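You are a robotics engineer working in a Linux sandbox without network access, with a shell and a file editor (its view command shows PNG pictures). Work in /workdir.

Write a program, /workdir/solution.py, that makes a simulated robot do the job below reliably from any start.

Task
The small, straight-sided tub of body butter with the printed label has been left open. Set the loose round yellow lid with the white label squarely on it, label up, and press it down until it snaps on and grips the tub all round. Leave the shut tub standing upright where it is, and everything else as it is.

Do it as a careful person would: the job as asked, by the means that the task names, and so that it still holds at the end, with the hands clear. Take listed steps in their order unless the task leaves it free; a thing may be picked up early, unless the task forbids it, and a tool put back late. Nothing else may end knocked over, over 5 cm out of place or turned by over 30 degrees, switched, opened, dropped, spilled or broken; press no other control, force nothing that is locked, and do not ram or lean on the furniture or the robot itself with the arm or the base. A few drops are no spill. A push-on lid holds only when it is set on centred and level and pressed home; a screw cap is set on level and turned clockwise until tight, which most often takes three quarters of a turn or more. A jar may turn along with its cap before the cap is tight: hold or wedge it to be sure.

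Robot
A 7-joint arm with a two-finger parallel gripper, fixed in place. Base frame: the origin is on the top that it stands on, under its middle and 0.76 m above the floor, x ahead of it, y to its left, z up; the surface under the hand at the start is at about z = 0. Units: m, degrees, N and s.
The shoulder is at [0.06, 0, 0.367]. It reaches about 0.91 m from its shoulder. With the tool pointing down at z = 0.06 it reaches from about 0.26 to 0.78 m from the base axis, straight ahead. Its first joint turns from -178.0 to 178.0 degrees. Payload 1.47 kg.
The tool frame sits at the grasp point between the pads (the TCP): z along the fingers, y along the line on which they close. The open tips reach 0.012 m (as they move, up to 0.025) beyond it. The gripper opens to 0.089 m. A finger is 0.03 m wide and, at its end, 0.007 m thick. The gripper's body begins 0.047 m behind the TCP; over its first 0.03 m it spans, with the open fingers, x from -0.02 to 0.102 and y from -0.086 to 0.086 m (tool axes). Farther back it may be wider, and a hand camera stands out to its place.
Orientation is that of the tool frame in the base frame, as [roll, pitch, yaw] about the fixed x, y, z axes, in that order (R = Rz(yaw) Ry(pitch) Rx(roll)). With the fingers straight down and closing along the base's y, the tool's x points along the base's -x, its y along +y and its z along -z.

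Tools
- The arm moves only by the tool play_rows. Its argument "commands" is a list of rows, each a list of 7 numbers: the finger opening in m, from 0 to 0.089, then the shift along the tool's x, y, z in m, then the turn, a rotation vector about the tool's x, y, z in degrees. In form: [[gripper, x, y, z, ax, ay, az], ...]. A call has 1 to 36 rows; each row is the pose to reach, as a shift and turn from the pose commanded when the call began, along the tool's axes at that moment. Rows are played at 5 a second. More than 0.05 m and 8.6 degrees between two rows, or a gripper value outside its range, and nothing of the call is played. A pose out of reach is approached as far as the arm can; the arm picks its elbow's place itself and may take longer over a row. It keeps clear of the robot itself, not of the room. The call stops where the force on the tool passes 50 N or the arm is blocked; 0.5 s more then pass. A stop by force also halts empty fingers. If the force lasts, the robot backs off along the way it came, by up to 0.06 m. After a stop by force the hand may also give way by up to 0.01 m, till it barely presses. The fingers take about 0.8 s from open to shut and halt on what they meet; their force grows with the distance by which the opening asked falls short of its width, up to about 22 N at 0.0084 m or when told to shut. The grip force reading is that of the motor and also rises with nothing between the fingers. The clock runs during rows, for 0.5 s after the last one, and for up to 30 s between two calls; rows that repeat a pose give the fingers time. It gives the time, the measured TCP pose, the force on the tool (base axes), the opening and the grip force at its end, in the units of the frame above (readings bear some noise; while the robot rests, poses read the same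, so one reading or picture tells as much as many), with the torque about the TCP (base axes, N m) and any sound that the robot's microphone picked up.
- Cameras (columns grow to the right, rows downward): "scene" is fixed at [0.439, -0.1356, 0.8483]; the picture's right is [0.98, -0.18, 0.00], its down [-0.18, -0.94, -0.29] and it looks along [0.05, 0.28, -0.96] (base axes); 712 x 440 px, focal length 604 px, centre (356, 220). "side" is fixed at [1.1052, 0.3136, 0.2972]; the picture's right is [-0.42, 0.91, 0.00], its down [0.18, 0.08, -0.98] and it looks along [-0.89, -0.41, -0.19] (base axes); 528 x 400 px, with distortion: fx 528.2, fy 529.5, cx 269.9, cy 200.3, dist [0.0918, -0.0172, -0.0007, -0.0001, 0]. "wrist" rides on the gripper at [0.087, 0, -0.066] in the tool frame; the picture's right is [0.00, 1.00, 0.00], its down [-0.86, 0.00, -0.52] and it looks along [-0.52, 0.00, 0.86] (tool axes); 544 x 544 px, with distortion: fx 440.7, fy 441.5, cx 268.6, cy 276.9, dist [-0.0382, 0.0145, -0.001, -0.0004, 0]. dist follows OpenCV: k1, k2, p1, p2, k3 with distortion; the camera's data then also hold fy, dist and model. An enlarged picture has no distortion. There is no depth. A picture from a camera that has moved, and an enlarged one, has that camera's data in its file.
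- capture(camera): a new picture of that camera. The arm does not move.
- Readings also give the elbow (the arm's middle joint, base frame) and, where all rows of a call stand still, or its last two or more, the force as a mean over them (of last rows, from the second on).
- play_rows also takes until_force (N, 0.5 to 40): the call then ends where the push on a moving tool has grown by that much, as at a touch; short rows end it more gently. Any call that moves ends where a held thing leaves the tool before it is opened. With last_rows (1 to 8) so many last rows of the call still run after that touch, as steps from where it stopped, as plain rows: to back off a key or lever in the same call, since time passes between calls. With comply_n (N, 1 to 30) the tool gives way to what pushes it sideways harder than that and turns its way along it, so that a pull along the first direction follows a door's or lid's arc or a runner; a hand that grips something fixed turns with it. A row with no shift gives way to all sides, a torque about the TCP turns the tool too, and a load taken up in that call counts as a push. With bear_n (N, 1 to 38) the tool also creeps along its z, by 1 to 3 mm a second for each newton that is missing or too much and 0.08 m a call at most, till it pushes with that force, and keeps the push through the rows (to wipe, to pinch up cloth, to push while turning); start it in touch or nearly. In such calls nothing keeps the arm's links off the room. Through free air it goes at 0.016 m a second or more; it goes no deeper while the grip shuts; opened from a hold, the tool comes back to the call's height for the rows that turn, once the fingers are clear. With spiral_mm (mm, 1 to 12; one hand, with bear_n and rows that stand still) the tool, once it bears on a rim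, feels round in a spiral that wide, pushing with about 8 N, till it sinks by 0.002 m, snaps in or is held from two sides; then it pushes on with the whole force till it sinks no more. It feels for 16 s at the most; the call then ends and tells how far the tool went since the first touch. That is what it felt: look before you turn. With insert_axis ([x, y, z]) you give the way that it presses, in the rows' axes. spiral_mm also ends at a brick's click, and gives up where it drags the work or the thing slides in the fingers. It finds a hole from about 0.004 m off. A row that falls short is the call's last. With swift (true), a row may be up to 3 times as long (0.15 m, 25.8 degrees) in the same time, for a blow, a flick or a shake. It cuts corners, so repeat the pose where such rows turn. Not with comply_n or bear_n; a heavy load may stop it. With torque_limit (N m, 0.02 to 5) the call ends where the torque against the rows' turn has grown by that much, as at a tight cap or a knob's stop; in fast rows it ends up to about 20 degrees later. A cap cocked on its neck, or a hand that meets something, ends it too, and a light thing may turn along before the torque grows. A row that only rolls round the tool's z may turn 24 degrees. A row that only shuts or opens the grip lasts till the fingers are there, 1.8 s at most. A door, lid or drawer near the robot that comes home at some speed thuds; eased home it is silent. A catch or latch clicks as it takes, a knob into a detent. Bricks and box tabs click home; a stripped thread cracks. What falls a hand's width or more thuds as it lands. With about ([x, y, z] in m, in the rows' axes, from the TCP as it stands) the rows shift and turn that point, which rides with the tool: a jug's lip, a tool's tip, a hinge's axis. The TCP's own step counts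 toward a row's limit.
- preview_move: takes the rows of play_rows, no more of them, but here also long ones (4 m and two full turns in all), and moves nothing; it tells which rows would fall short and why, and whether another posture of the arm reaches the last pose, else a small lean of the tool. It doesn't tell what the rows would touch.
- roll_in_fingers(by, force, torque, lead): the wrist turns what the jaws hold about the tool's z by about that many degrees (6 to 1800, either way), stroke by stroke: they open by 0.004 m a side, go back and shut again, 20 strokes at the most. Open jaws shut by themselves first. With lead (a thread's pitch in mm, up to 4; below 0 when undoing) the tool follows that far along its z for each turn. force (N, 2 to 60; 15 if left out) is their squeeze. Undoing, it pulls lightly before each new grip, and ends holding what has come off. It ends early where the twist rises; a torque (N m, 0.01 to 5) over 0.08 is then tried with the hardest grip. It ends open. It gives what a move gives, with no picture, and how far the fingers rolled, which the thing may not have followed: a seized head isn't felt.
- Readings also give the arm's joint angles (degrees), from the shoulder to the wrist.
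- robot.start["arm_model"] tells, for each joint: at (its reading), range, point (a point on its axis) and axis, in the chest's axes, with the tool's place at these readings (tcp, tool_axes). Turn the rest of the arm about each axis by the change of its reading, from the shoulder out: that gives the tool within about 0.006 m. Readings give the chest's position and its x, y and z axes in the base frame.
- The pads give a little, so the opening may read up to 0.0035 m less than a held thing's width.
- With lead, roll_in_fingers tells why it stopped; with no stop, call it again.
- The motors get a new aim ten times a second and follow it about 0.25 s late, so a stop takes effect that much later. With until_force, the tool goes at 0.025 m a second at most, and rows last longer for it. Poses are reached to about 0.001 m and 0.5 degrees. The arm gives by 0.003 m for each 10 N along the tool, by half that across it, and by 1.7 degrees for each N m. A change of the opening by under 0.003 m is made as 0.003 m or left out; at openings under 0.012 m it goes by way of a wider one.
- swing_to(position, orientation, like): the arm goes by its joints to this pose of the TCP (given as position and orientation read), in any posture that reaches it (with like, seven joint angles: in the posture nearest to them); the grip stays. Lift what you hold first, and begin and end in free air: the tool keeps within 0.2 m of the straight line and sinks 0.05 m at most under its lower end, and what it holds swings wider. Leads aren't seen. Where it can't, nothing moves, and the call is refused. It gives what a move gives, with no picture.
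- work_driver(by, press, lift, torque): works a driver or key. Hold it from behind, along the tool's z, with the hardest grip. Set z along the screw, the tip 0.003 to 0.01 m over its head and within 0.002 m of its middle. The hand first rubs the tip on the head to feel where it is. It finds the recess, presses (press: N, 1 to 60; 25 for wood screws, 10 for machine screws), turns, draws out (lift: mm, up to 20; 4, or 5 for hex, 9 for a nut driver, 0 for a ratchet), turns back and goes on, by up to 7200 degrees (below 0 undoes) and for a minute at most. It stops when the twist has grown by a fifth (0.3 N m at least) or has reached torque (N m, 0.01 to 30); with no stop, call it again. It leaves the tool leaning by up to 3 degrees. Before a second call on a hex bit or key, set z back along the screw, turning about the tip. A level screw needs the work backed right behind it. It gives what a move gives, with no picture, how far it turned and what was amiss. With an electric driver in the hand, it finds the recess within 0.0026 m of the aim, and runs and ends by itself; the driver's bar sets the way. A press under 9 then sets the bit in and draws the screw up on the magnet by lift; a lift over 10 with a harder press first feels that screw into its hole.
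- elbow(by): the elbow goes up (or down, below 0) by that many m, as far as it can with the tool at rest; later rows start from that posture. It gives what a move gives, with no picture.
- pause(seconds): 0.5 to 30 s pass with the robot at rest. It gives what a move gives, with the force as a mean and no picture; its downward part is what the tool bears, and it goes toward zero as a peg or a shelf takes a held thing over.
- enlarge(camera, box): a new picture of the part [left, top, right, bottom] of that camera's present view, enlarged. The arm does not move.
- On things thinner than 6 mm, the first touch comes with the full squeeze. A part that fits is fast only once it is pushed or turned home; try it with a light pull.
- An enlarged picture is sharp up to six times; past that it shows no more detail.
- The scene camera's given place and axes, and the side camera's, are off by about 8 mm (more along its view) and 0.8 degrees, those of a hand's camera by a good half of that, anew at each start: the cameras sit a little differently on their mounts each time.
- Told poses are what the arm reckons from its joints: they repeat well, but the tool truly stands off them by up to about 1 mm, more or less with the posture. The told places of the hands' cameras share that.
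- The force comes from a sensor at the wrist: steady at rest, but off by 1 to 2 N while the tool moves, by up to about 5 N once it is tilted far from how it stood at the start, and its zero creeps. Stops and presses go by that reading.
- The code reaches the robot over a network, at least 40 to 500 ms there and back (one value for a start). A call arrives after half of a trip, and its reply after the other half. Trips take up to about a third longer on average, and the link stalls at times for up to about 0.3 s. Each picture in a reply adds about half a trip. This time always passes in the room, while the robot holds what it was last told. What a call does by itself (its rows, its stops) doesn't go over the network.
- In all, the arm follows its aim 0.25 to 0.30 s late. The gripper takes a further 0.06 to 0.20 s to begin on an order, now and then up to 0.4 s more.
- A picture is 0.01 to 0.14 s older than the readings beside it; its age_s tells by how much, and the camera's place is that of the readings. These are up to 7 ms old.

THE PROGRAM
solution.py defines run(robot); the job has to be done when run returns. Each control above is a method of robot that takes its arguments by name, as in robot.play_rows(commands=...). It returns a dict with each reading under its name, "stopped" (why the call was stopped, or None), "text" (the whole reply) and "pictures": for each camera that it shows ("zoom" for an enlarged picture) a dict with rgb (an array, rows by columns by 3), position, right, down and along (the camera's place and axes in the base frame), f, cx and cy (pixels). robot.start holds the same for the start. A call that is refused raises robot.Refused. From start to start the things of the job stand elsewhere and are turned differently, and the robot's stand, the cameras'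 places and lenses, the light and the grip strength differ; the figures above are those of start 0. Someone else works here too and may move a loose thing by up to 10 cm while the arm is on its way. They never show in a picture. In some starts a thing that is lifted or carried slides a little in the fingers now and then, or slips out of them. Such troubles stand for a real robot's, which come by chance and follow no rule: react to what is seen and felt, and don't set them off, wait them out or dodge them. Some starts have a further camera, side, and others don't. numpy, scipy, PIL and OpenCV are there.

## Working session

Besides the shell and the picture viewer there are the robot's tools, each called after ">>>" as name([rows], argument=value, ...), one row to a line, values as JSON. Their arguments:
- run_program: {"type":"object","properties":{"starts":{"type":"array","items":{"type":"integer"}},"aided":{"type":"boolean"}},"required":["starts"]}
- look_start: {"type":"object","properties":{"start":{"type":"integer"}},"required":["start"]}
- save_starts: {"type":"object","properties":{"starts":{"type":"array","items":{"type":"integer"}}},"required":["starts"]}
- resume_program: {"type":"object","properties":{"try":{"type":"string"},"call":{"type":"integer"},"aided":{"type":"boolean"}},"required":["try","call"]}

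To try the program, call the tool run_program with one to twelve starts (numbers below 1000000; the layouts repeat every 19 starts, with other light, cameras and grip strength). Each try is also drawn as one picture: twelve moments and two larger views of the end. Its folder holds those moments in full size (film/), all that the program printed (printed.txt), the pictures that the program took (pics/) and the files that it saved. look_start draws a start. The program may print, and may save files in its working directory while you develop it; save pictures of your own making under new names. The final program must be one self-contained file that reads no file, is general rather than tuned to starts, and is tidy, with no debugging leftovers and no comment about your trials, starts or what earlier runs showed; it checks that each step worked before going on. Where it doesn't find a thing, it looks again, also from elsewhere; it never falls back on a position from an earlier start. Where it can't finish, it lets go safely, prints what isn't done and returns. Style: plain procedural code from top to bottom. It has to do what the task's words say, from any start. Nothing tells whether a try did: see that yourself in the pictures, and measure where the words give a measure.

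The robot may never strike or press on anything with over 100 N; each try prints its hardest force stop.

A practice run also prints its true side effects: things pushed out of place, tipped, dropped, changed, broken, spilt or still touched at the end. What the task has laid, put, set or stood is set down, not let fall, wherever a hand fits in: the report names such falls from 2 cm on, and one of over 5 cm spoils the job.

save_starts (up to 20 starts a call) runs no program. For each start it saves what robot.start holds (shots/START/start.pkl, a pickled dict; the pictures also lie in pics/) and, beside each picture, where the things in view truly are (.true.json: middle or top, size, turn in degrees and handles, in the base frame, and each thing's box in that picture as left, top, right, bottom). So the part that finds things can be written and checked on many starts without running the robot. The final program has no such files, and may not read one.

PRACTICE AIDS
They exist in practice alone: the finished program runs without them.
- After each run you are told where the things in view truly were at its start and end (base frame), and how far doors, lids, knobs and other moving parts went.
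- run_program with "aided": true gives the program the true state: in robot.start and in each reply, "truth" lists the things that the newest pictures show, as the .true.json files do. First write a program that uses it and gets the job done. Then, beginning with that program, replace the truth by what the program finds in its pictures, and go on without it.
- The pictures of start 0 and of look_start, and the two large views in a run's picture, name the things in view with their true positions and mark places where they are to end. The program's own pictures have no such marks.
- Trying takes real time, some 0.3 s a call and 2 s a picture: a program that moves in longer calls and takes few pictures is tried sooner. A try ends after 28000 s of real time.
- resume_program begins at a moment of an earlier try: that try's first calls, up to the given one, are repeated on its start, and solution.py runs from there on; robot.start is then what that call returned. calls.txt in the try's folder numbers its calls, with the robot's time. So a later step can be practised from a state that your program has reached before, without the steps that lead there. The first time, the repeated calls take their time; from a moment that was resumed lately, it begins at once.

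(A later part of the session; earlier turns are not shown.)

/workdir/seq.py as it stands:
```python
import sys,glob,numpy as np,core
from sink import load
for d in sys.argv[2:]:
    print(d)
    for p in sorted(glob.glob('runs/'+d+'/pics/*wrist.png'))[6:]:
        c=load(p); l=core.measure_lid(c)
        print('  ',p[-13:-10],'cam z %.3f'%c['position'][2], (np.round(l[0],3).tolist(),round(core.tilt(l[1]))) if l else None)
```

>>> run_program(starts=[7000,7001,7002,7003,7004,7005,7006,7007,7008,7009])

```text
start 7000: the program ran to its end; ended at 128 s after 62 calls; force stops 0; side effects: none; picture: runs/051_start7000/film.png
truly, at the start (base frame, m): body butter middle [0.457, 0.115, 0.025], turned 44.0 degrees; lid middle [0.5, 0.02, 0.005], turned 0.0 degrees; highlighter middle [0.25, 0.256, 0.008], turned 172.0 degrees; crusted cream lip oil cap middle [0.715, 0.309, 0.008], turned 171.0 degrees; crusted white lip tint cap middle [0.734, 0.311, 0.006], turned 172.0 degrees; highlighter middle [0.224, 0.25, 0.008], turned 177.0 degrees; yellow highlighter cap middle [0.257, 0.301, 0.007], turned 172.0 degrees; long red black-cap lip gloss cap middle [0.758, 0.315, 0.008], turned 173.0 degrees; crusted cream lip oil middle [0.719, 0.333, 0.008], turned 171.0 degrees; highlighter middle [0.198, 0.244, 0.008], turned -178.0 degrees; short pink black-cap lip gloss cap middle [0.772, 0.298, 0.008], turned 173.0 degrees; pink-cap lip gloss cap middle [0.79, 0.284, 0.007], turned 176.0 degrees; pink highlighter cap middle [0.227, 0.296, 0.007], turned 177.0 degrees; crusted white lip tint middle [0.738, 0.337, 0.006], turned 172.0 degrees; frosted-cap lip tint cap middle [0.808, 0.303, 0.009], turned 176.0 degrees; green highlighter cap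 middle [0.197, 0.29, 0.007], turned -178.0 degrees
truly, at the end (base frame, m): body butter middle [0.456, 0.114, 0.025], turned 44.0 degrees; lid middle [0.456, 0.114, 0.048], turned 49.0 degrees; highlighter middle [0.25, 0.256, 0.008], turned 172.0 degrees; highlighter middle [0.224, 0.25, 0.008], turned 177.0 degrees; yellow highlighter cap middle [0.257, 0.301, 0.007], turned 172.0 degrees; highlighter middle [0.198, 0.244, 0.008], turned -178.0 degrees; pink highlighter cap middle [0.227, 0.296, 0.007], turned 177.0 degrees; green highlighter cap middle [0.197, 0.29, 0.007], turned -178.0 degrees; crusted cream lip oil cap middle [0.715, 0.309, 0.008], turned 171.0 degrees; crusted white lip tint cap middle [0.734, 0.311, 0.006], turned 172.0 degrees; white earphone case lid middle [0.275, 0.4, 0.021], turned to -0.0 degrees (shut 0.0, open 115.0); white earphone case middle [0.275, 0.4, 0.007], turned 25.0 degrees; crusted cream lip oil middle [0.719, 0.333, 0.008], turned 171.0 degrees; long red black-cap lip gloss cap middle [0.758, 0.315, 0.008], turned 173.0 degrees; short pink black-cap lip gloss cap middle [0.772, 0.298, 0.008], turned 173.0 degrees; pink-cap lip gloss cap middle [0.79, 0.284, 0.007], turned 176.0 degrees
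truly, parts that move: white earphone case lid turns from 0 (shut) to 115 (open) degrees: -0 at the start, -0 to -0 on the way, -0 at the end
At a light pull the lid bears 2.0 N.
Done: the lid is snapped onto the tub.

start 7001: the program ran to its end; ended at 141 s after 86 calls; force stops 0; side effects: none; picture: runs/051_start7001/film.png
truly, at the start (base frame, m): body butter middle [0.31, 0.071, 0.025], turned 98.0 degrees; lid middle [0.233, 0.233, 0.005], turned 135.0 degrees
truly, at the end (base frame, m): body butter middle [0.308, 0.07, 0.025], turned 98.0 degrees; lid middle [0.308, 0.07, 0.048], turned 49.0 degrees; highlighter middle [0.243, -0.11, 0.008], turned -53.0 degrees; highlighter middle [0.266, -0.125, 0.008], turned -48.0 degrees; highlighter middle [0.288, -0.139, 0.008], turned -43.0 degrees; sponge middle [0.424, -0.17, 0.013]; yellow highlighter cap middle [0.207, -0.137, 0.007], turned -53.0 degrees; pink highlighter cap middle [0.231, -0.155, 0.007], turned -48.0 degrees; green highlighter cap middle [0.257, -0.172, 0.007], turned -43.0 degrees; white earphone case lid middle [0.124, -0.194, 0.021], turned to -0.0 degrees (shut 0.0, open 115.0); white earphone case middle [0.124, -0.194, 0.007], turned 160.0 degrees
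truly, parts that move: white earphone case lid turns from 0 (shut) to 115 (open) degrees: -0 at the start, -0 to -0 on the way, -0 at the end
At a light pull the lid bears 1.8 N.
Done: the lid is snapped onto the tub.

start 7002: the program ran to its end; ended at 104 s after 62 calls; force stops 0; side effects: none; picture: runs/051_start7002/film.png
truly, at the start (base frame, m): body butter middle [0.451, 0.083, 0.025], turned 113.0 degrees; highlighter middle [0.3, 0.256, 0.008], turned 172.0 degrees; highlighter middle [0.274, 0.25, 0.008], turned 177.0 degrees; yellow highlighter cap middle [0.307, 0.301, 0.007], turned 172.0 degrees; pink highlighter cap middle [0.277, 0.296, 0.007], turned 177.0 degrees; highlighter middle [0.248, 0.244, 0.008], turned -178.0 degrees; green highlighter cap middle [0.247, 0.29, 0.007], turned -178.0 degrees; white earphone case lid middle [0.325, 0.4, 0.021], turned to -0.0 degrees (shut 0.0, open 115.0); white earphone case middle [0.325, 0.4, 0.007], turned 25.0 degrees; glue bottle cap middle [0.243, 0.538, 0.164], turned 20.0 degrees; sponge middle [0.13, 0.17, 0.013]; glue bottle middle [0.243, 0.538, 0.125], turned 20.0 degrees; yellow duck figure middle [0.317, 0.488, 0.028], turned 30.0 degrees; cream pot lid middle [0.243, 0.538, 0.075], turned 0.0 degrees; small white dish middle [0.13, 0.418, 0.015], turned 0.0 degrees; lilac pill case lid middle [0.322, 0.548, 0.062], turned to -0.0 degrees (shut 0.0, open 115.0)
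truly, at the end (base frame, m): body butter middle [0.449, 0.082, 0.025], turned 113.0 degrees; lid middle [0.449, 0.082, 0.048], turned 5.0 degrees; highlighter middle [0.3, 0.256, 0.008], turned 172.0 degrees; highlighter middle [0.274, 0.25, 0.008], turned 177.0 degrees; highlighter middle [0.248, 0.244, 0.008], turned -178.0 degrees; yellow highlighter cap middle [0.307, 0.301, 0.007], turned 172.0 degrees; pink highlighter cap middle [0.277, 0.296, 0.007], turned 177.0 degrees; green highlighter cap middle [0.247, 0.29, 0.007], turned -178.0 degrees; sponge middle [0.13, 0.17, 0.013]; white earphone case lid middle [0.325, 0.4, 0.021], turned to -0.0 degrees (shut 0.0, open 115.0); white earphone case middle [0.325, 0.4, 0.007], turned 25.0 degrees
truly, parts that move: white earphone case lid turns from 0 (shut) to 115 (open) degrees: -0 at the start, -0 to -0 on the way, -0 at the end; lilac pill case lid turns from 0 (shut) to 115 (open) degrees: -0 at the start, -0 to -0 on the way, -0 at the end
At a light pull the lid bears 1.6 N.
Done: the lid is snapped onto the tub.

start 7003: the program ran to its end; ended at 115 s after 73 calls; force stops 0; side effects: none; picture: runs/051_start7003/film.png
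truly, at the start (base frame, m): body butter middle [0.384, 0.111, 0.025], turned -38.0 degrees; lid middle [0.5, 0.02, 0.005], turned 0.0 degrees
truly, at the end (base frame, m): body butter middle [0.382, 0.11, 0.025], turned -38.0 degrees; lid middle [0.382, 0.11, 0.048], turned -12.0 degrees; highlighter middle [0.25, 0.256, 0.008], turned 172.0 degrees; highlighter middle [0.224, 0.25, 0.008], turned 177.0 degrees; highlighter middle [0.198, 0.244, 0.008], turned -178.0 degrees; yellow highlighter cap middle [0.257, 0.301, 0.007], turned 172.0 degrees; pink highlighter cap middle [0.227, 0.296, 0.007], turned 177.0 degrees; green highlighter cap middle [0.197, 0.29, 0.007], turned -178.0 degrees; white earphone case lid middle [0.275, 0.4, 0.021], turned to -0.0 degrees (shut 0.0, open 115.0); sponge middle [0.08, 0.17, 0.013]; white earphone case middle [0.275, 0.4, 0.007], turned 25.0 degrees; crusted cream lip oil cap middle [0.715, 0.309, 0.008], turned 171.0 degrees; yellow duck figure middle [0.267, 0.488, 0.028], turned 30.0 degrees; crusted white lip tint cap middle [0.734, 0.311, 0.006], turned 172.0 degrees; crusted cream lip oil middle [0.719, 0.333, 0.008], turned 171.0 degrees; long red black-cap lip gloss cap middle [0.758, 0.315, 0.008], turned 173.0 degrees
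truly, parts that move: white earphone case lid turns from 0 (shut) to 115 (open) degrees: -0 at the start, -0 to -0 on the way, -0 at the end
At a light pull the lid bears 1.8 N.
Done: the lid is snapped onto the tub.

start 7004: the program ran to its end; ended at 133 s after 74 calls; force stops 0; side effects: none; picture: runs/051_start7004/film.png
truly, at the start (base frame, m): body butter middle [0.638, 0.329, 0.025], turned 150.0 degrees; lid middle [0.6, 0.02, 0.005], turned 0.0 degrees; highlighter middle [0.35, 0.256, 0.008], turned 172.0 degrees; highlighter middle [0.324, 0.25, 0.008], turned 177.0 degrees; highlighter middle [0.298, 0.244, 0.008], turned -178.0 degrees; yellow highlighter cap middle [0.357, 0.301, 0.007], turned 172.0 degrees; pink highlighter cap middle [0.327, 0.296, 0.007], turned 177.0 degrees; green highlighter cap middle [0.297, 0.29, 0.007], turned -178.0 degrees; white earphone case lid middle [0.375, 0.4, 0.021], turned to -0.0 degrees (shut 0.0, open 115.0); sponge middle [0.18, 0.17, 0.013]; white earphone case middle [0.375, 0.4, 0.007], turned 25.0 degrees; crusted cream lip oil cap middle [0.815, 0.309, 0.008], turned 171.0 degrees; crusted white lip tint cap middle [0.834, 0.311, 0.006], turned 172.0 degrees; crusted cream lip oil middle [0.819, 0.333, 0.008], turned 171.0 degrees; long red black-cap lip gloss cap middle [0.858, 0.315, 0.008], turned 173.0 degrees
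truly, at the end (base frame, m): body butter middle [0.64, 0.33, 0.025], turned 150.0 degrees; lid middle [0.64, 0.33, 0.048], turned -4.0 degrees; crusted cream lip oil middle [0.819, 0.333, 0.008], turned 171.0 degrees; crusted white lip tint middle [0.838, 0.337, 0.006], turned 172.0 degrees; long red black-cap lip gloss middle [0.861, 0.34, 0.008], turned 173.0 degrees; short pink black-cap lip gloss middle [0.875, 0.322, 0.008], turned 173.0 degrees; pink-cap lip gloss middle [0.892, 0.312, 0.007], turned 176.0 degrees; white earphone case lid middle [0.375, 0.4, 0.021], turned to -0.0 degrees (shut 0.0, open 115.0); panda figure middle [0.463, 0.539, 0.039], turned 0.0 degrees; frosted-cap lip tint middle [0.91, 0.327, 0.009], turned 176.0 degrees; frosted-cap lip tint cap middle [0.908, 0.303, 0.009], turned 176.0 degrees; white earphone case middle [0.375, 0.4, 0.007], turned 25.0 degrees; yellow highlighter cap middle [0.357, 0.301, 0.007], turned 172.0 degrees; highlighter middle [0.35, 0.256, 0.008], turned 172.0 degrees; yellow duck figure middle [0.367, 0.488, 0.028], turned 30.0 degrees; pink highlighter cap middle [0.327, 0.296, 0.007], turned 177.0 degrees
truly, parts that move: white earphone case lid turns from 0 (shut) to 115 (open) degrees: -0 at the start, -0 to -0 on the way, -0 at the end
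At a light pull the lid bears 1.5 N.
Done: the lid is snapped onto the tub.

start 7005: the program ran to its end; ended at 135 s after 62 calls; force stops 0; side effects: none; picture: runs/051_start7005/film.png
truly, at the start (base frame, m): body butter middle [0.496, 0.262, 0.025], turned -177.0 degrees; yellow highlighter cap middle [0.357, 0.301, 0.007], turned 172.0 degrees; white earphone case lid middle [0.375, 0.4, 0.021], turned to -0.0 degrees (shut 0.0, open 115.0); highlighter middle [0.35, 0.256, 0.008], turned 172.0 degrees; pink highlighter cap middle [0.327, 0.296, 0.007], turned 177.0 degrees; highlighter middle [0.324, 0.25, 0.008], turned 177.0 degrees; white earphone case middle [0.375, 0.4, 0.007], turned 25.0 degrees; glue bottle cap middle [0.293, 0.538, 0.164], turned 20.0 degrees; green highlighter cap middle [0.297, 0.29, 0.007], turned -178.0 degrees; highlighter middle [0.298, 0.244, 0.008], turned -178.0 degrees; glue bottle middle [0.293, 0.538, 0.125], turned 20.0 degrees; yellow duck figure middle [0.367, 0.488, 0.028], turned 30.0 degrees; lilac pill case lid middle [0.372, 0.548, 0.062], turned to -0.0 degrees (shut 0.0, open 115.0); cream pot lid middle [0.293, 0.538, 0.075], turned 0.0 degrees; lilac pill case middle [0.372, 0.548, 0.049], turned 6.0 degrees; pink keepsake box lid middle [0.377, 0.548, 0.038], turned to -0.0 degrees (shut 0.0, open 115.0)
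truly, at the end (base frame, m): body butter middle [0.496, 0.261, 0.025], turned -177.0 degrees; lid middle [0.496, 0.261, 0.049], turned 29.0 degrees; yellow highlighter cap middle [0.357, 0.301, 0.007], turned 172.0 degrees; highlighter middle [0.35, 0.256, 0.008], turned 172.0 degrees; white earphone case lid middle [0.375, 0.4, 0.021], turned to -0.0 degrees (shut 0.0, open 115.0); pink highlighter cap middle [0.327, 0.296, 0.007], turned 177.0 degrees; highlighter middle [0.324, 0.25, 0.008], turned 177.0 degrees; white earphone case middle [0.375, 0.4, 0.007], turned 25.0 degrees; highlighter middle [0.298, 0.244, 0.008], turned -178.0 degrees; green highlighter cap middle [0.297, 0.29, 0.007], turned -178.0 degrees; yellow duck figure middle [0.367, 0.488, 0.028], turned 30.0 degrees; panda figure middle [0.463, 0.539, 0.039], turned 0.0 degrees; lilac pill case lid middle [0.372, 0.548, 0.062], turned to -0.0 degrees (shut 0.0, open 115.0); lilac pill case middle [0.372, 0.548, 0.049], turned 6.0 degrees; pink keepsake box lid middle [0.377, 0.548, 0.038], turned to -0.0 degrees (shut 0.0, open 115.0); glue bottle cap middle [0.293, 0.538, 0.164], turned 20.0 degrees
truly, parts that move: white earphone case lid turns from 0 (shut) to 115 (open) degrees: -0 at the start, -0 to -0 on the way, -0 at the end; lilac pill case lid turns from 0 (shut) to 115 (open) degrees: -0 at the start, -0 to -0 on the way, -0 at the end; pink keepsake box lid turns from 0 (shut) to 115 (open) degrees: -0 at the start, -0 to -0 on the way, -0 at the end
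At a light pull the lid bears 1.8 N.
Done: the lid is snapped onto the tub.

start 7006: the program ran to its end; ended at 123 s after 64 calls; force stops 0; side effects: none; picture: runs/051_start7006/film.png
truly, at the start (base frame, m): body butter middle [0.557, 0.335, 0.025], turned -28.0 degrees; lid middle [0.55, 0.02, 0.005], turned 0.0 degrees; highlighter middle [0.3, 0.256, 0.008], turned 172.0 degrees; highlighter middle [0.274, 0.25, 0.008], turned 177.0 degrees; highlighter middle [0.248, 0.244, 0.008], turned -178.0 degrees; yellow highlighter cap middle [0.307, 0.301, 0.007], turned 172.0 degrees; pink highlighter cap middle [0.277, 0.296, 0.007], turned 177.0 degrees; green highlighter cap middle [0.247, 0.29, 0.007], turned -178.0 degrees; crusted cream lip oil cap middle [0.765, 0.309, 0.008], turned 171.0 degrees; white earphone case lid middle [0.325, 0.4, 0.021], turned to -0.0 degrees (shut 0.0, open 115.0); sponge middle [0.13, 0.17, 0.013]; white earphone case middle [0.325, 0.4, 0.007], turned 25.0 degrees; crusted white lip tint cap middle [0.784, 0.311, 0.006], turned 172.0 degrees
truly, at the end (base frame, m): body butter middle [0.558, 0.335, 0.025], turned -28.0 degrees; lid middle [0.558, 0.335, 0.048], turned 31.0 degrees; crusted cream lip oil cap middle [0.765, 0.309, 0.008], turned 171.0 degrees; crusted cream lip oil middle [0.769, 0.333, 0.008], turned 171.0 degrees; crusted white lip tint cap middle [0.784, 0.311, 0.006], turned 172.0 degrees; crusted white lip tint middle [0.788, 0.337, 0.006], turned 172.0 degrees; white earphone case lid middle [0.325, 0.4, 0.021], turned to -0.0 degrees (shut 0.0, open 115.0); panda figure middle [0.413, 0.539, 0.039], turned 0.0 degrees; white earphone case middle [0.325,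 0.4, 0.007], turned 25.0 degrees; long red black-cap lip gloss cap middle [0.808, 0.315, 0.008], turned 173.0 degrees; long red black-cap lip gloss middle [0.811, 0.34, 0.008], turned 173.0 degrees; yellow highlighter cap middle [0.307, 0.301, 0.007], turned 172.0 degrees; short pink black-cap lip gloss cap middle [0.822, 0.298, 0.008], turned 173.0 degrees; short pink black-cap lip gloss middle [0.825, 0.322, 0.008], turned 173.0 degrees; highlighter middle [0.3, 0.256, 0.008], turned 172.0 degrees; yellow duck figure middle [0.317, 0.488, 0.028], turned 30.0 degrees
truly, parts that move: white earphone case lid turns from 0 (shut) to 115 (open) degrees: -0 at the start, -0 to -0 on the way, -0 at the end
At a light pull the lid bears 1.8 N.
Done: the lid is snapped onto the tub.

start 7007: the program ran to its end; ended at 121 s after 65 calls; force stops 0; side effects: none; picture: runs/051_start7007/film.png
truly, at the start (base frame, m): body butter middle [0.396, 0.042, 0.025], turned -122.0 degrees; sponge middle [0.424, -0.24, 0.013]; highlighter middle [0.288, -0.21, 0.008], turned -43.0 degrees; small white dish middle [0.343, -0.385, 0.015], turned 135.0 degrees; highlighter middle [0.266, -0.195, 0.008], turned -48.0 degrees; green highlighter cap middle [0.257, -0.243, 0.007], turned -43.0 degrees; highlighter middle [0.243, -0.181, 0.008], turned -53.0 degrees; pink highlighter cap middle [0.231, -0.226, 0.007], turned -48.0 degrees; face cloth middle [0.603, -0.396, 0.003], its own corners [[0.777, -0.391, 0.007], [0.613, -0.23, 0.003], [0.445, -0.396, 0.004], [0.61, -0.558, 0.003]], 100% lying open; yellow highlighter cap middle [0.207, -0.208, 0.007], turned -53.0 degrees; cotton bud box lid middle [0.41, -0.523, 0.018], turned 143.0 degrees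; cotton bud box middle [0.41, -0.523, 0.009], turned 143.0 degrees; lid middle [0.262, -0.573, 0.128], turned 150.0 degrees; black felt pen cap middle [0.162, -0.502, 0.114], turned 135.0 degrees; glue bottle cap middle [0.084, -0.421, 0.164], turned 155.0 degrees; white earphone case lid middle [0.124, -0.265, 0.021], turned to -0.0 degrees (shut 0.0, open 115.0)
truly, at the end (base frame, m): body butter middle [0.394, 0.042, 0.025], turned -123.0 degrees; lid middle [0.394, 0.042, 0.048], turned 99.0 degrees; highlighter middle [0.243, -0.181, 0.008], turned -53.0 degrees; highlighter middle [0.266, -0.195, 0.008], turned -48.0 degrees; highlighter middle [0.288, -0.21, 0.008], turned -43.0 degrees; sponge middle [0.424, -0.24, 0.013]; yellow highlighter cap middle [0.207, -0.208, 0.007], turned -53.0 degrees; pink highlighter cap middle [0.231, -0.226, 0.007], turned -48.0 degrees; green highlighter cap middle [0.257, -0.243, 0.007], turned -43.0 degrees; white earphone case lid middle [0.124, -0.265, 0.021], turned to -0.0 degrees (shut 0.0, open 115.0); white earphone case middle [0.124, -0.265, 0.007], turned 160.0 degrees
truly, parts that move: white earphone case lid turns from 0 (shut) to 115 (open) degrees: -0 at the start, -0 to -0 on the way, -0 at the end
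At a light pull the lid bears 1.5 N.
Done: the lid is snapped onto the tub.

start 7008: the program ran to its end; ended at 104 s after 62 calls; force stops 0; side effects: none; picture: runs/051_start7008/film.png
truly, at the start (base frame, m): body butter middle [0.674, 0.148, 0.025], turned -58.0 degrees; lid middle [0.6, -0.03, 0.005], turned 0.0 degrees
truly, at the end (base frame, m): body butter middle [0.674, 0.147, 0.025], turned -58.0 degrees; lid middle [0.674, 0.147, 0.048], turned 16.0 degrees; crusted cream lip oil cap middle [0.815, 0.259, 0.008], turned 171.0 degrees; crusted white lip tint cap middle [0.834, 0.261, 0.006], turned 172.0 degrees; crusted cream lip oil middle [0.819, 0.283, 0.008], turned 171.0 degrees; long red black-cap lip gloss cap middle [0.858, 0.265, 0.008], turned 173.0 degrees; short pink black-cap lip gloss cap middle [0.872, 0.248, 0.008], turned 173.0 degrees; crusted white lip tint middle [0.838, 0.287, 0.006], turned 172.0 degrees; pink-cap lip gloss cap middle [0.89, 0.234, 0.007], turned 176.0 degrees; long red black-cap lip gloss middle [0.861, 0.29, 0.008], turned 173.0 degrees; short pink black-cap lip gloss middle [0.875, 0.272, 0.008], turned 173.0 degrees; frosted-cap lip tint cap middle [0.908, 0.253, 0.009], turned 176.0 degrees; pink-cap lip gloss middle [0.892, 0.262, 0.007], turned 176.0 degrees; frosted-cap lip tint middle [0.91, 0.277, 0.009], turned 176.0 degrees; highlighter middle [0.35, 0.206, 0.008], turned 172.0 degrees; yellow highlighter cap middle [0.357, 0.251, 0.007], turned 172.0 degrees
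At a light pull the lid bears 1.6 N.
Done: the lid is snapped onto the tub.

start 7009: the program ran to its end; ended at 122 s after 62 calls; force stops 0; side effects: none; picture: runs/051_start7009/film.png
truly, at the start (base frame, m): body butter middle [0.309, 0.096, 0.025], turned -98.0 degrees; highlighter middle [0.3, 0.256, 0.008], turned 172.0 degrees; yellow highlighter cap middle [0.307, 0.301, 0.007], turned 172.0 degrees; white earphone case lid middle [0.325, 0.4, 0.021], turned to -0.0 degrees (shut 0.0, open 115.0); highlighter middle [0.274, 0.25, 0.008], turned 177.0 degrees; pink highlighter cap middle [0.277, 0.296, 0.007], turned 177.0 degrees; white earphone case middle [0.325, 0.4, 0.007], turned 25.0 degrees; highlighter middle [0.248, 0.244, 0.008], turned -178.0 degrees; green highlighter cap middle [0.247, 0.29, 0.007], turned -178.0 degrees; lid middle [0.55, 0.02, 0.005], turned 0.0 degrees; crusted cream lip oil cap middle [0.765, 0.309, 0.008], turned 171.0 degrees; crusted cream lip oil middle [0.769, 0.333, 0.008], turned 171.0 degrees; crusted white lip tint cap middle [0.784, 0.311, 0.006], turned 172.0 degrees; crusted white lip tint middle [0.788, 0.337, 0.006], turned 172.0 degrees; long red black-cap lip gloss cap middle [0.808, 0.315, 0.008], turned 173.0 degrees
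truly, at the end (base frame, m): body butter middle [0.307, 0.095, 0.025], turned -98.0 degrees; lid middle [0.307, 0.095, 0.048], turned 18.0 degrees; highlighter middle [0.3, 0.256, 0.008], turned 172.0 degrees; highlighter middle [0.274, 0.25, 0.008], turned 177.0 degrees; highlighter middle [0.248, 0.244, 0.008], turned -178.0 degrees; yellow highlighter cap middle [0.307, 0.301, 0.007], turned 172.0 degrees; pink highlighter cap middle [0.277, 0.296, 0.007], turned 177.0 degrees; green highlighter cap middle [0.247, 0.29, 0.007], turned -178.0 degrees; sponge middle [0.13, 0.17, 0.013]; white earphone case lid middle [0.325, 0.4, 0.021], turned to -0.0 degrees (shut 0.0, open 115.0); white earphone case middle [0.325, 0.4, 0.007], turned 25.0 degrees; small white dish middle [0.13, 0.297, 0.015], turned 0.0 degrees; yellow duck figure middle [0.317, 0.488, 0.028], turned 30.0 degrees; lilac pill case lid middle [0.322, 0.548, 0.062], turned to -0.0 degrees (shut 0.0, open 115.0)
truly, parts that move: white earphone case lid turns from 0 (shut) to 115 (open) degrees: -0 at the start, -0 to -0 on the way, -0 at the end; lilac pill case lid turns from 0 (shut) to 115 (open) degrees: -0 at the start, -0 to -0 on the way, -0 at the end
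At a light pull the lid bears 1.8 N.
Done: the lid is snapped onto the tub.
```

```bash
cd /workdir && cat sink.py && python sink.py 051 && python seq.py x runs/051_start7001 runs/051_start7003 runs/051_start7004 2>&1 | cut -c1-200
```

```text
import sys,glob,json,numpy as np,core
from PIL import Image
def load(p):
    c=json.load(open(p[:-4]+'.json'))
    c={k:(np.array(v) if isinstance(v,list) else v) for k,v in c.items()}
    for k in('right','down','along'): c[k]=c[k]/np.linalg.norm(c[k])
    c['rgb']=np.array(Image.open(p).convert('RGB')); return c
for pre in sys.argv[1:] if __name__=="__main__" else []:
  for d in sorted(glob.glob('runs/%s*'%pre)):
    ps=sorted(glob.glob(d+'/pics/*wrist.png'))
    # pictures: ... set-on check, before press, at press, after press x3, final
    out=[]
    for p in ps[-7:]:
        c=load(p); l=core.measure_lid(c)
        out.append((l,c['position'][2]))
    a,b=out[1][0],out[-1][0]
    print(d[5:], 'sank %.2f mm'%((a[0][2]-b[0][2])*1000),'tilt change',np.round(np.degrees(b[1][:2]-a[1][:2]),2),'z:',' '.join('%.2f'%(l[0][2]*1000) if l else '--' for l,_ in out))
051_start7000 sank 1.38 mm tilt change [0.06 0.07] z: 54.92 54.86 -- 53.60 53.78 53.56 53.49
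051_start7001 sank 1.36 mm tilt change [0.02 0.  ] z: 46.73 45.77 -- 44.55 44.73 44.77 44.42
051_start7002 sank 1.20 mm tilt change [-0.   -0.03] z: 45.17 45.10 -- 43.77 43.96 44.13 43.90
051_start7003 sank 0.97 mm tilt change [-0.01  0.01] z: 42.76 41.87 -- 40.93 40.82 40.82 40.90
051_start7004 sank 1.19 mm tilt change [-0.    0.02] z: 41.71 41.18 -- 39.98 40.21 39.99 39.99
051_start7005 sank -0.24 mm tilt change [-0.04  0.  ] z: 43.56 42.70 -- 42.76 42.72 42.91 42.94
051_start7006 sank 0.94 mm tilt change [-0.02 -0.05] z: 47.87 47.80 -- 46.56 46.74 46.64 46.85
051_start7007 sank 1.55 mm tilt change [0.07 0.08] z: 35.87 35.65 -- 37.59 37.63 38.34 34.10
051_start7008 sank 1.13 mm tilt change [0. 0.] z: 52.46 51.88 -- 50.63 50.70 50.50 50.74
051_start7009 sank 1.57 mm tilt change [-0.04 -0.  ] z: 47.71 47.41 -- 45.51 45.49 45.68 45.84
runs/051_start7001
runs/051_start7003
runs/051_start7004
```

View /workdir/runs/051_start7005/film.png

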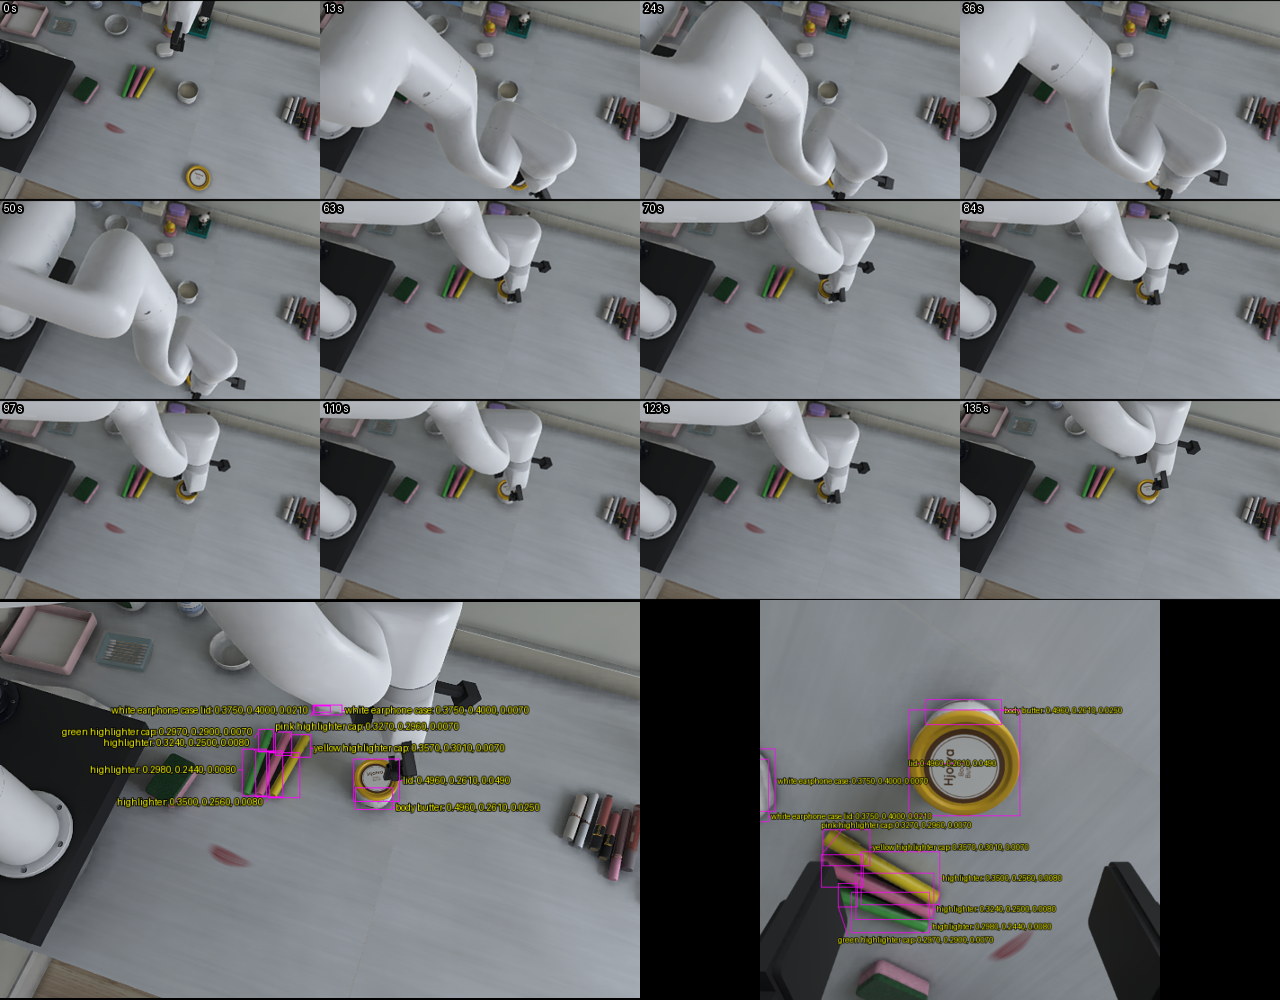

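```bash
cd /workdir && ls -t | head -60 | tr '\n' ' '; echo; ls runs | awk -F_ '$1>=29 && $1<=50' | tr '\n' ' '; echo; cat show.sh; cat devtail.py; cat runs/051_start7005/calls.txt | cut -c1-160 | sed -n 38,62p
```

```text
runs solution.py core.py core_v7.py odd.py exp12.py core_v6.py exp11.py sink.py seq.py exp10.py exp9.py exp8.py exp7.py core_v5.py exp6.py trace.txt exp3.py summ.py core_v4.py t10.py t9.py exp5.py exp4.py ends021.png ends.py devtail.py jt.py el2.py core_v3.py el.py exp2.py t8.py t7.py t6.py core_v2.py t5.py show.sh core_v1.py t4.py exp1.py pics t3.py fit.py t2.py exp_head.py explore_tail.py t1.py vis.py truth.py shots tile.py geo.py tr.py mont.py start0 
029_start3304 029_start3405 030_start3304 031_start3405 032_start3405 033_start3304 034_start3405 035_start3304 036_start3405 037_start3506 038_start4011 039_start213 040_start216 041_start3405 042_start3405 043_start3809 044_start3809 045_start3809 046_start3809 047_start3809 048_start3809 049_start5004 049_start5006 049_start5012 049_start5023 049_start5025 049_start5031 049_start5042 049_start5044 049_start5063 050_start6008 050_start6011 050_start6013 
#!/bin/bash
# show.sh run from to
awk -v a=$2 -v b=$3 '{ if ($1 ~ /^[0-9]+$/) n=$1; if (n>=a && n<=b) print }' runs/$1/trace.txt | grep -v ">look " | sed -e "s/{'until_force': \([0-9]*\)}/uf\1/" -e 's/stopped in row \([0-9]*\): the force on the tool changed by as much as was aske/STOP\1/' -e 's/, /,/g' -e 's/>travel>/>t>/' -e 's/measure_//' | cut -c1-${4:-200}


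# ---- development wrapper
import pickle as _pk, types as _ty
_LOG=[]
_F=open('trace.txt','w')
def _p(*a): print(*a,file=_F,flush=True)
def _tr(r): return ' '.join('%s%s/%s'%(t['name'][0],t['centre'],t['tilt']) for t in r.get('truth',[]) if t['name']=='body butter' or (t['name']=='lid' and t['size'][0]>0.06))
def _wrap(robot):
    w=_ty.SimpleNamespace(start=robot.start,Refused=robot.Refused)
    def mk(name):
        def f(**kw):
            r=getattr(robot,name)(**kw)
            import inspect
            who='>'.join(s.function for s in inspect.stack()[1:6][::-1] if s.function not in('play','run','_run','shut_tub','<listcomp>','<genexpr>','g') and not s.function.startswith('_'))
            opts={k:v for k,v in kw.items() if k!='commands'}
            _LOG.append((name,who,opts,r))
            if name!='capture':
                _p('%3d'%len(_LOG),who,opts or '',*[r.get(k) for k in ('time','position','orientation','force','opening')],r.get('heard',''),(r.get('stopped') or '')[:70],_tr(r),' '.join(l for l in r['text'].split('\n') if 'short' in l))
            else: _p('%3d'%len(_LOG),who,kw['camera'],r.get('heard',''))
            return r
        return f
    for n in ('play_rows','capture','pause','preview_move','enlarge','elbow'): setattr(w,n,mk(n))
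    return w
def _trace(name):
    fn=globals()[name]
    def g(*a,**k):
        o=fn(*a,**k)
        s=o
        if name=='measure_lid' and o: s='%s tilt %s'%(np.round(o[0]*1000,2),np.round(np.degrees(o[1][:2]),2))
        if name=='measure_tub' and o is not None: s=np.round(o*1000,2)
        if name=='calibrate': s=np.round(a[0]['camera error']*1000,1); _LOG[-1][3]['cal']=a[0]['camera error']
        if name=='grasp_yaws': s=np.round(o[:4])
        _p('       =',name,s)
        return o
    globals()[name]=g
for _n in ('measure_lid','measure_tub','calibrate','spot_lid','spot_tub','grasp_yaws'): _trace(_n)
_run=run
def run(robot):
    try: _run(_wrap(robot))
    finally: _pk.dump(_LOG,open('log.pkl','wb'))
38 86.2 s play_rows
39 88.3 s play_rows
40 88.8 s capture
41 91.3 s play_rows
42 94.0 s play_rows
43 96.8 s play_rows
44 97.4 s capture
45 102.8 s play_rows
46 105.0 s play_rows
47 107.3 s play_rows
48 107.8 s capture
49 109.8 s play_rows
50 110.3 s capture
51 112.9 s play_rows
52 116.3 s play_rows
53 116.9 s capture
54 119.2 s pause
55 121.1 s play_rows
56 123.1 s play_rows
57 125.1 s pause
58 128.0 s play_rows
59 129.8 s play_rows
60 131.8 s play_rows
61 133.8 s play_rows
62 134.4 s capture
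```

```bash
cd /workdir && for d in $(ls runs | awk -F_ '$1>=29 && $1<=48'); do n=$(wc -l < runs/$d/printed.txt); echo "== $d ($n lines)"; if [ $n -lt 30 ]; then cut -c1-170 runs/$d/printed.txt | head -14; fi; done 2>&1 | head -220
```

```text
== 029_start3304 (2 lines)
At a light pull the lid bears 1.6 N.
Done: the lid is snapped onto the tub.
== 029_start3405 (2 lines)
At a light pull the lid bears 1.9 N.
Done: the lid is snapped onto the tub.
== 030_start3304 (29 lines)
time: 77.0
position: [0.3081, 0.0947, 0.0784]
orientation: [179.9, -0.2, 21.3]
force: [-0.4, 0.4, 2.3]
ft_torque: [-0.11, 0.05, 0.0]
opening: 0.0
grasp_force: 22.2
joint angles: [24.8, 3.8, -3.5, 169.5, 1.3, 6.6, -1.2]
elbow: [0.1261, 0.0271, 0.656]
joints allow a turn about the tool's z of: [230.0, -230.0]
chest position: [0.0001, 0.0001, 0.3671]
chest axes: [[1.0, 0.0, 0.0], [0.0, 1.0, 0.0], [0.0, 0.0, 1.0]]
heard: snap
stopped in row 15: the force on the tool changed by as much as was asked; the commanded pose now lies on the row's line, as far along as the tool got
== 031_start3405 (29 lines)
time: 77.0
position: [0.4264, 0.1251, 0.0785]
orientation: [179.9, 0.0, 19.3]
force: [0.6, 0.5, 1.3]
ft_torque: [-0.01, -0.04, 0.01]
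opening: 0.0
grasp_force: 17.4
joint angles: [58.0, 22.1, -33.6, 143.8, 35.0, 21.1, -26.0]
elbow: [0.165, 0.112, 0.6221]
joints allow a turn about the tool's z of: [220.0, -220.0]
chest position: [-0.0, 0.0, 0.367]
chest axes: [[1.0, 0.0, 0.0], [0.0, 1.0, 0.0], [0.0, 0.0, 1.0]]
heard: snap
stopped in row 16: the force on the tool changed by as much as was asked; the commanded pose now lies on the row's line, as far along as the tool got
== 032_start3405 (2 lines)
0 82.1 0.4  | 1 82.2 0.2  | 2 81.2 0.5  | 3 81.2 0.3  | 4 80.1 0.0  | 5 80.2 0.3  | 6 78.9 0.0  | 7 79.0 0.0  | 8 78.4 1.5  | 9 78.4 1.4  | 10 78.2 2.4  | 11 78.2 2.6  | 
   lid z 45.95 [ 0.17 -0.12]
== 033_start3304 (2 lines)
0 82.6 -0.2  | 1 81.5 0.0  | 2 81.5 0.0  | 3 80.6 0.0  | 4 80.6 0.0  | 5 79.5 0.0  | 6 79.6 0.1  | 7 78.5 0.1  | 8 78.5 0.4  | 9 78.3 2.9  | 10 78.3 2.5  | 11 78.1 5.8  |
   lid z 36.69 [-0.42 -0.42]
== 034_start3405 (1 lines)
77.1 [0.4264, 0.125, 0.0785] [0.8, 0.6, 1.4] snap stopped in row 16: t
== 035_start3304 (1 lines)
77.5 [0.3082, 0.0948, 0.0771] [-0.6, 0.6, 2.6] snap stopped in row 17: t
== 036_start3405 (1 lines)
77.9 [0.4267, 0.1251, 0.0785] [0.4, 0.4, 2.3] snap stopped in row 20: t
== 037_start3506 (1 lines)
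sunk 5.8 0.0771 1.5 snap stopped in row 5: 
== 038_start4011 (1 lines)
sunk 5.8 0.0774 1.1 snap stopped in row 5: 
== 039_start213 (1 lines)
sunk 5.8 0.0773 2.0 snap stopped in row 5: 
== 040_start216 (1 lines)
sunk 5.1 0.0774 2.1 snap stopped in row 4: 
== 041_start3405 (0 lines)
12 77.1 [-2.9, -0.8, 11.3] snap | 13 77.0 [-2.9, -0.8, 11.4]  | 14 77.0 [-3.7, -0.6, 14.0]  | 15 76.9 [-4.5, -0.9, 17.1]  | 16 76.9 [-4.6, -2.6, 20.1]  | 17 76.9 [-4.5, -
== 042_start3405 (0 lines)
13 78.1 [-3.6, -1.6, 16.9] snap | 14 78.1 [-3.9, -0.9, 16.6]  | 
== 043_start3809 (2 lines)
At a light pull the lid bears 1.8 N.
Done: the lid is snapped onto the tub.
== 044_start3809 (9 lines)
time: 48.9
position: [0.2345, 0.2317, 0.1044]
orientation: [180.0, 0.0, 97.0]
force: [0.0, 0.2, 0.0]
opening: 0.0713
joint angles: [-29.1, -34.2, 96.4, 159.5, 67.5, 37.2, -90.8]
elbow: [-0.063, 0.1279, 0.6061]
out of reach, approached as far as the arm can: row 1 (row 1: the arm would meet the robot's body; short by 0.007 m and 6.0 degrees)
joints allow a turn about the tool's z of: [60.0, 0.0]
== 045_start3809 (10 lines)
time: 61.9
position: [0.3108, 0.0722, 0.0813]
orientation: [180.0, 0.0, 96.9]
force: [0.1, -0.1, -0.2]
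opening: 0.0713
joint angles: [-110.0, -3.9, 132.3, 169.7, 20.8, 8.1, -95.1]
elbow: [0.115, 0.0389, 0.6571]
joints allow a turn about the tool's z of: [10.0, -90.0]
stops so far: 1
stopped in row 3: the arm was blocked (arm near the robot's body); the commanded pose is now the measured one
== 046_start3809 (6 lines)
go False 49.8 [0.2344, 0.2318, 0.1044] [180.0, 0.0, 97.0] [-29, -34, 96, 160, 67, 37, -91] [-0.063, 0.1279, 0.6061]  ["rm can: row 1 (row 1: the arm would meet the robot'
go False 50.7 [0.2344, 0.2318, 0.1044] [180.0, 0.0, 97.0] [-29, -34, 96, 160, 67, 37, -91] [-0.063, 0.1279, 0.6061]  ["rm can: row 1 (row 1: the arm would meet the robot'
elbow 51.7 [0.2344, 0.2318, 0.1044] [180.0, 0.0, 97.0] [-29, -34, 96, 160, 67, 37, -91] [-0.063, 0.1279, 0.6061]  []
go False 52.6 [0.2344, 0.2318, 0.1044] [180.0, 0.0, 97.0] [-29, -34, 96, 160, 67, 37, -91] [-0.063, 0.1279, 0.6061]  ["rm can: row 1 (row 1: the arm would meet the robot'
elbow 53.6 [0.2344, 0.2318, 0.1044] [180.0, 0.0, 97.0] [-29, -34, 96, 160, 67, 37, -91] [-0.063, 0.1279, 0.6061]  []
go False 54.5 [0.2344, 0.2318, 0.1044] [180.0, 0.0, 97.0] [-29, -34, 96, 160, 67, 37, -91] [-0.063, 0.1279, 0.6061]  ["rm can: row 1 (row 1: the arm would meet the robot'
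== 047_start3809 (1 lines)
go True 64.3 [0.3104, 0.0726, 0.1042] [180.0, 0.0, 97.0] [-121, 7, 131, 170, -21, 15, -66] [0.0917, -0.0229, 0.662]  []
== 048_start3809 (4 lines)
49.8 [0.2344, 0.2318, 0.1044] 97.0 [-29, -34, 96, 160, 67, 37, -91] [-0.063, 0.1279, 0.6061]  ["rm can: row 1 (row 1: the arm would meet the robot's body; short by 0.009 
51.5 [0.2886, 0.3036, 0.1057] 97.0 [-50, -40, 109, 142, 63, 43, -88] [-0.0311, 0.1859, 0.581]  []
56.8 [0.2759, 0.1441, 0.1049] 16.0 [-109, 7, 137, 171, -20, 15, 31] [0.094, -0.0112, 0.6629]  []
True
```

```bash
cd /workdir && for d in 032_start3405 033_start3304 041_start3405 042_start3405; do echo == $d; cat runs/$d/printed.txt | fold -w 220; echo; done; for f in exp9.py exp10.py exp11.py; do echo == $f; tail -25 $f; done; python sink.py 050; ./show.sh 050_start6011 40 55 260
```

```text
== 032_start3405
0 82.1 0.4  | 1 82.2 0.2  | 2 81.2 0.5  | 3 81.2 0.3  | 4 80.1 0.0  | 5 80.2 0.3  | 6 78.9 0.0  | 7 79.0 0.0  | 8 78.4 1.5  | 9 78.4 1.4  | 10 78.2 2.4  | 11 78.2 2.6  | 12 78.1 5.9  | 13 78.1 5.8  | 14 78.0 7.9  | 15 78
.3 7.7  | 16 78.1 10.7  | 17 78.1 10.5  | 18 77.0 11.5 snap | 19 77.0 11.6  | 20 77.0 14.3  | 21 77.0 14.1  | 22 77.0 14.1  | 23 76.9 17.3  | 24 76.9 17.2  | 25 76.8 20.3  | 26 76.8 20.3  | 27 76.7 22.3  | 28 76.7 22.0  
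| 29 76.7 25.4  | 30 76.7 25.1  | 31 76.8 28.4  | 
   lid z 45.95 [ 0.17 -0.12]

== 033_start3304
0 82.6 -0.2  | 1 81.5 0.0  | 2 81.5 0.0  | 3 80.6 0.0  | 4 80.6 0.0  | 5 79.5 0.0  | 6 79.6 0.1  | 7 78.5 0.1  | 8 78.5 0.4  | 9 78.3 2.9  | 10 78.3 2.5  | 11 78.1 5.8  | 12 78.1 6.5  | 13 78.1 6.4  | 14 78.0 9.5  | 15 7
8.0 9.3  | 16 77.8 11.8  | 17 77.8 11.7  | 18 76.9 12.5 snap | 19 76.9 12.5  | 20 76.8 16.1  | 21 76.8 15.8  | 22 76.8 18.4  | 23 76.8 18.4  | 24 76.7 21.8  | 25 76.6 21.5  | 26 76.6 21.4  | 27 76.6 24.9  | 28 76.6 24.8 
 | 29 76.5 28.2  | 
   lid z 36.69 [-0.42 -0.42]

== 041_start3405
12 77.1 [-2.9, -0.8, 11.3] snap | 13 77.0 [-2.9, -0.8, 11.4]  | 14 77.0 [-3.7, -0.6, 14.0]  | 15 76.9 [-4.5, -0.9, 17.1]  | 16 76.9 [-4.6, -2.6, 20.1]  | 17 76.9 [-4.5, -2.3, 19.8]  | 18 76.8 [-5.7, -2.6, 22.9]  | 
== 042_start3405
13 78.1 [-3.6, -1.6, 16.9] snap | 14 78.1 [-3.9, -0.9, 16.6]  | 
== exp9.py

# ---- experiment: one press
def run(robot):
    arm={"robot":robot,"reading":robot.start,"grip":SHUT,"camera error":np.zeros(6),"lid":None,"tub":None,"bad yaws":[]}
    here=pose(arm)[0]
    sink_to(arm,here[2]-0.027,STEP,FORCE)
    r=arm['reading']; print('sunk %.1f'%((here[2]-r['position'][2])*1000),r['position'][2],r['force'][2],r.get('heard'),r['stopped'][:18])
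== exp10.py

# ---- experiment: the ramp cut short
def run(robot):
    arm={"robot":robot,"reading":robot.start,"grip":SHUT,"camera error":np.zeros(6),"lid":None,"tub":None,"bad yaws":[]}
    here,turned=pose(arm)
    look(arm)
    d=turned.inv().apply([0,0,-0.027/34])
    r=robot.play_rows(commands=[[0,*(d*k).tolist(),0,0,0] for k in range(1,N+1)],until_force=30)
    for k in range(2):
        print(N+k,'%.1f'%(r['position'][2]*1000),r['force'],r.get('heard',''),end=' | ')
        r=robot.play_rows(commands=[[0,*d.tolist(),0,0,0]])
== exp11.py

# ---- experiment: retry of a move that fell short
def _st(arm,tag):
    r=arm['reading']
    print(tag,r['time'],r['position'],r['orientation'],np.round(r['joint angles']).astype(int).tolist(),r['elbow'],(r['stopped'] or '')[:70],[l[40:130] for l in r['text'].split('\n') if 'short' in l])
def run(robot):
    arm={"robot":robot,"reading":robot.start,"grip":HOLD,"camera error":np.zeros(6),"lid":None,"tub":None,"bad yaws":[]}
    here=pose(arm)[0]
    if here[1]>0.2: target,rot,step=np.array([0.276,0.144,0.105]),pointing_down(16),0.03
    else: target,rot,step=np.r_[here[:2],0.104],None,0.005
    for k in range(4):
        if k>=PLAIN:
            arm['reading']=robot.elbow(by=0.2); _st(arm,'elbow')
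        ok=go(arm,target,rot,step); _st(arm,'go %s'%ok)
        if ok: break
050_start6008 sank 1.10 mm tilt change [0.07 0.06] z: 43.76 43.38 -- 42.18 42.45 41.94 42.29
050_start6011 sank 1.19 mm tilt change [ 0.08 -0.  ] z: 40.55 39.58 -- 38.09 37.96 38.15 38.39
050_start6013 sank -3.39 mm tilt change [52.65 16.13] z: 39.79 34.77 -- 36.36 36.52 38.20 38.16
 40 travel>go_round>rise_to>go  68.2 [0.2886,0.0746,0.1043] [-179.9,-0.1,18.3] [-0.2,0.7,-0.1] 0.0888    
 41 find_lid>t>go_round>go  70.0 [0.364,0.1,0.1704] [-179.9,-0.1,18.3] [-0.1,0.4,-0.3] 0.0888    
       = lid [288.15  74.92  44.72] tilt [-0.01 -0.  ]
 43 press_lid>set_grip  71.9 [0.3639,0.1,0.1702] [-179.9,-0.1,18.3] [-0.1,0.5,-0.2] 0.0    
 44 press_lid>go  74.5 [0.288,0.074,0.0956] [180.0,0.0,18.3] [-0.2,0.2,-0.1] 0.0    
 45 press_lid>go uf3 76.9 [0.2885,0.0749,0.0823] [-179.9,0.0,18.3] [0.0,0.1,0.0] 0.0    
       = lid [288.28  74.79  44.33] tilt [ 0.05 -0.03]
 47 press_lid>sink_to>go uf3 78.8 [0.2891,0.075,0.0787] [-179.9,0.0,18.3] [-0.3,0.1,2.3] 0.0  STOP6  
 48 press_lid>sink_to>go uf38 80.2 [0.2897,0.0749,0.0776] [-179.7,0.2,18.4] [0.3,1.0,1.1] 0.0 snap stopped in row 3: the force on the tool passed its limit at 64 N (the   
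 49 press_lid>go  81.8 [0.2873,0.075,0.1012] [-179.7,0.3,18.4] [0.1,0.6,-0.3] 0.0    
 50 press_lid>set_grip  83.8 [0.2873,0.075,0.1011] [-179.7,0.3,18.4] [0.0,0.5,-0.2] 0.0888    
       = lid [289.45  74.77  43.24] tilt [ 0.02 -0.04]
 52 straddle_lid>t>go_round>go  85.1 [0.2895,0.0744,0.0934] [179.9,-0.2,18.4] [-0.1,0.3,-0.2] 0.0888    
       = lid [289.23  74.59  43.14] tilt [ 0.01 -0.01]
 54 lid_holds>straddle_lid>go uf4 87.2 [0.2891,0.0741,0.0774] [-179.8,-0.1,18.3] [-0.1,0.4,-0.4] 0.0888    
 55 lid_holds>straddle_lid>go uf4 90.5 [0.2893,0.0748,0.0623] [-179.8,-0.1,18.3] [-0.1,0.2,-0.1] 0.0888    
```

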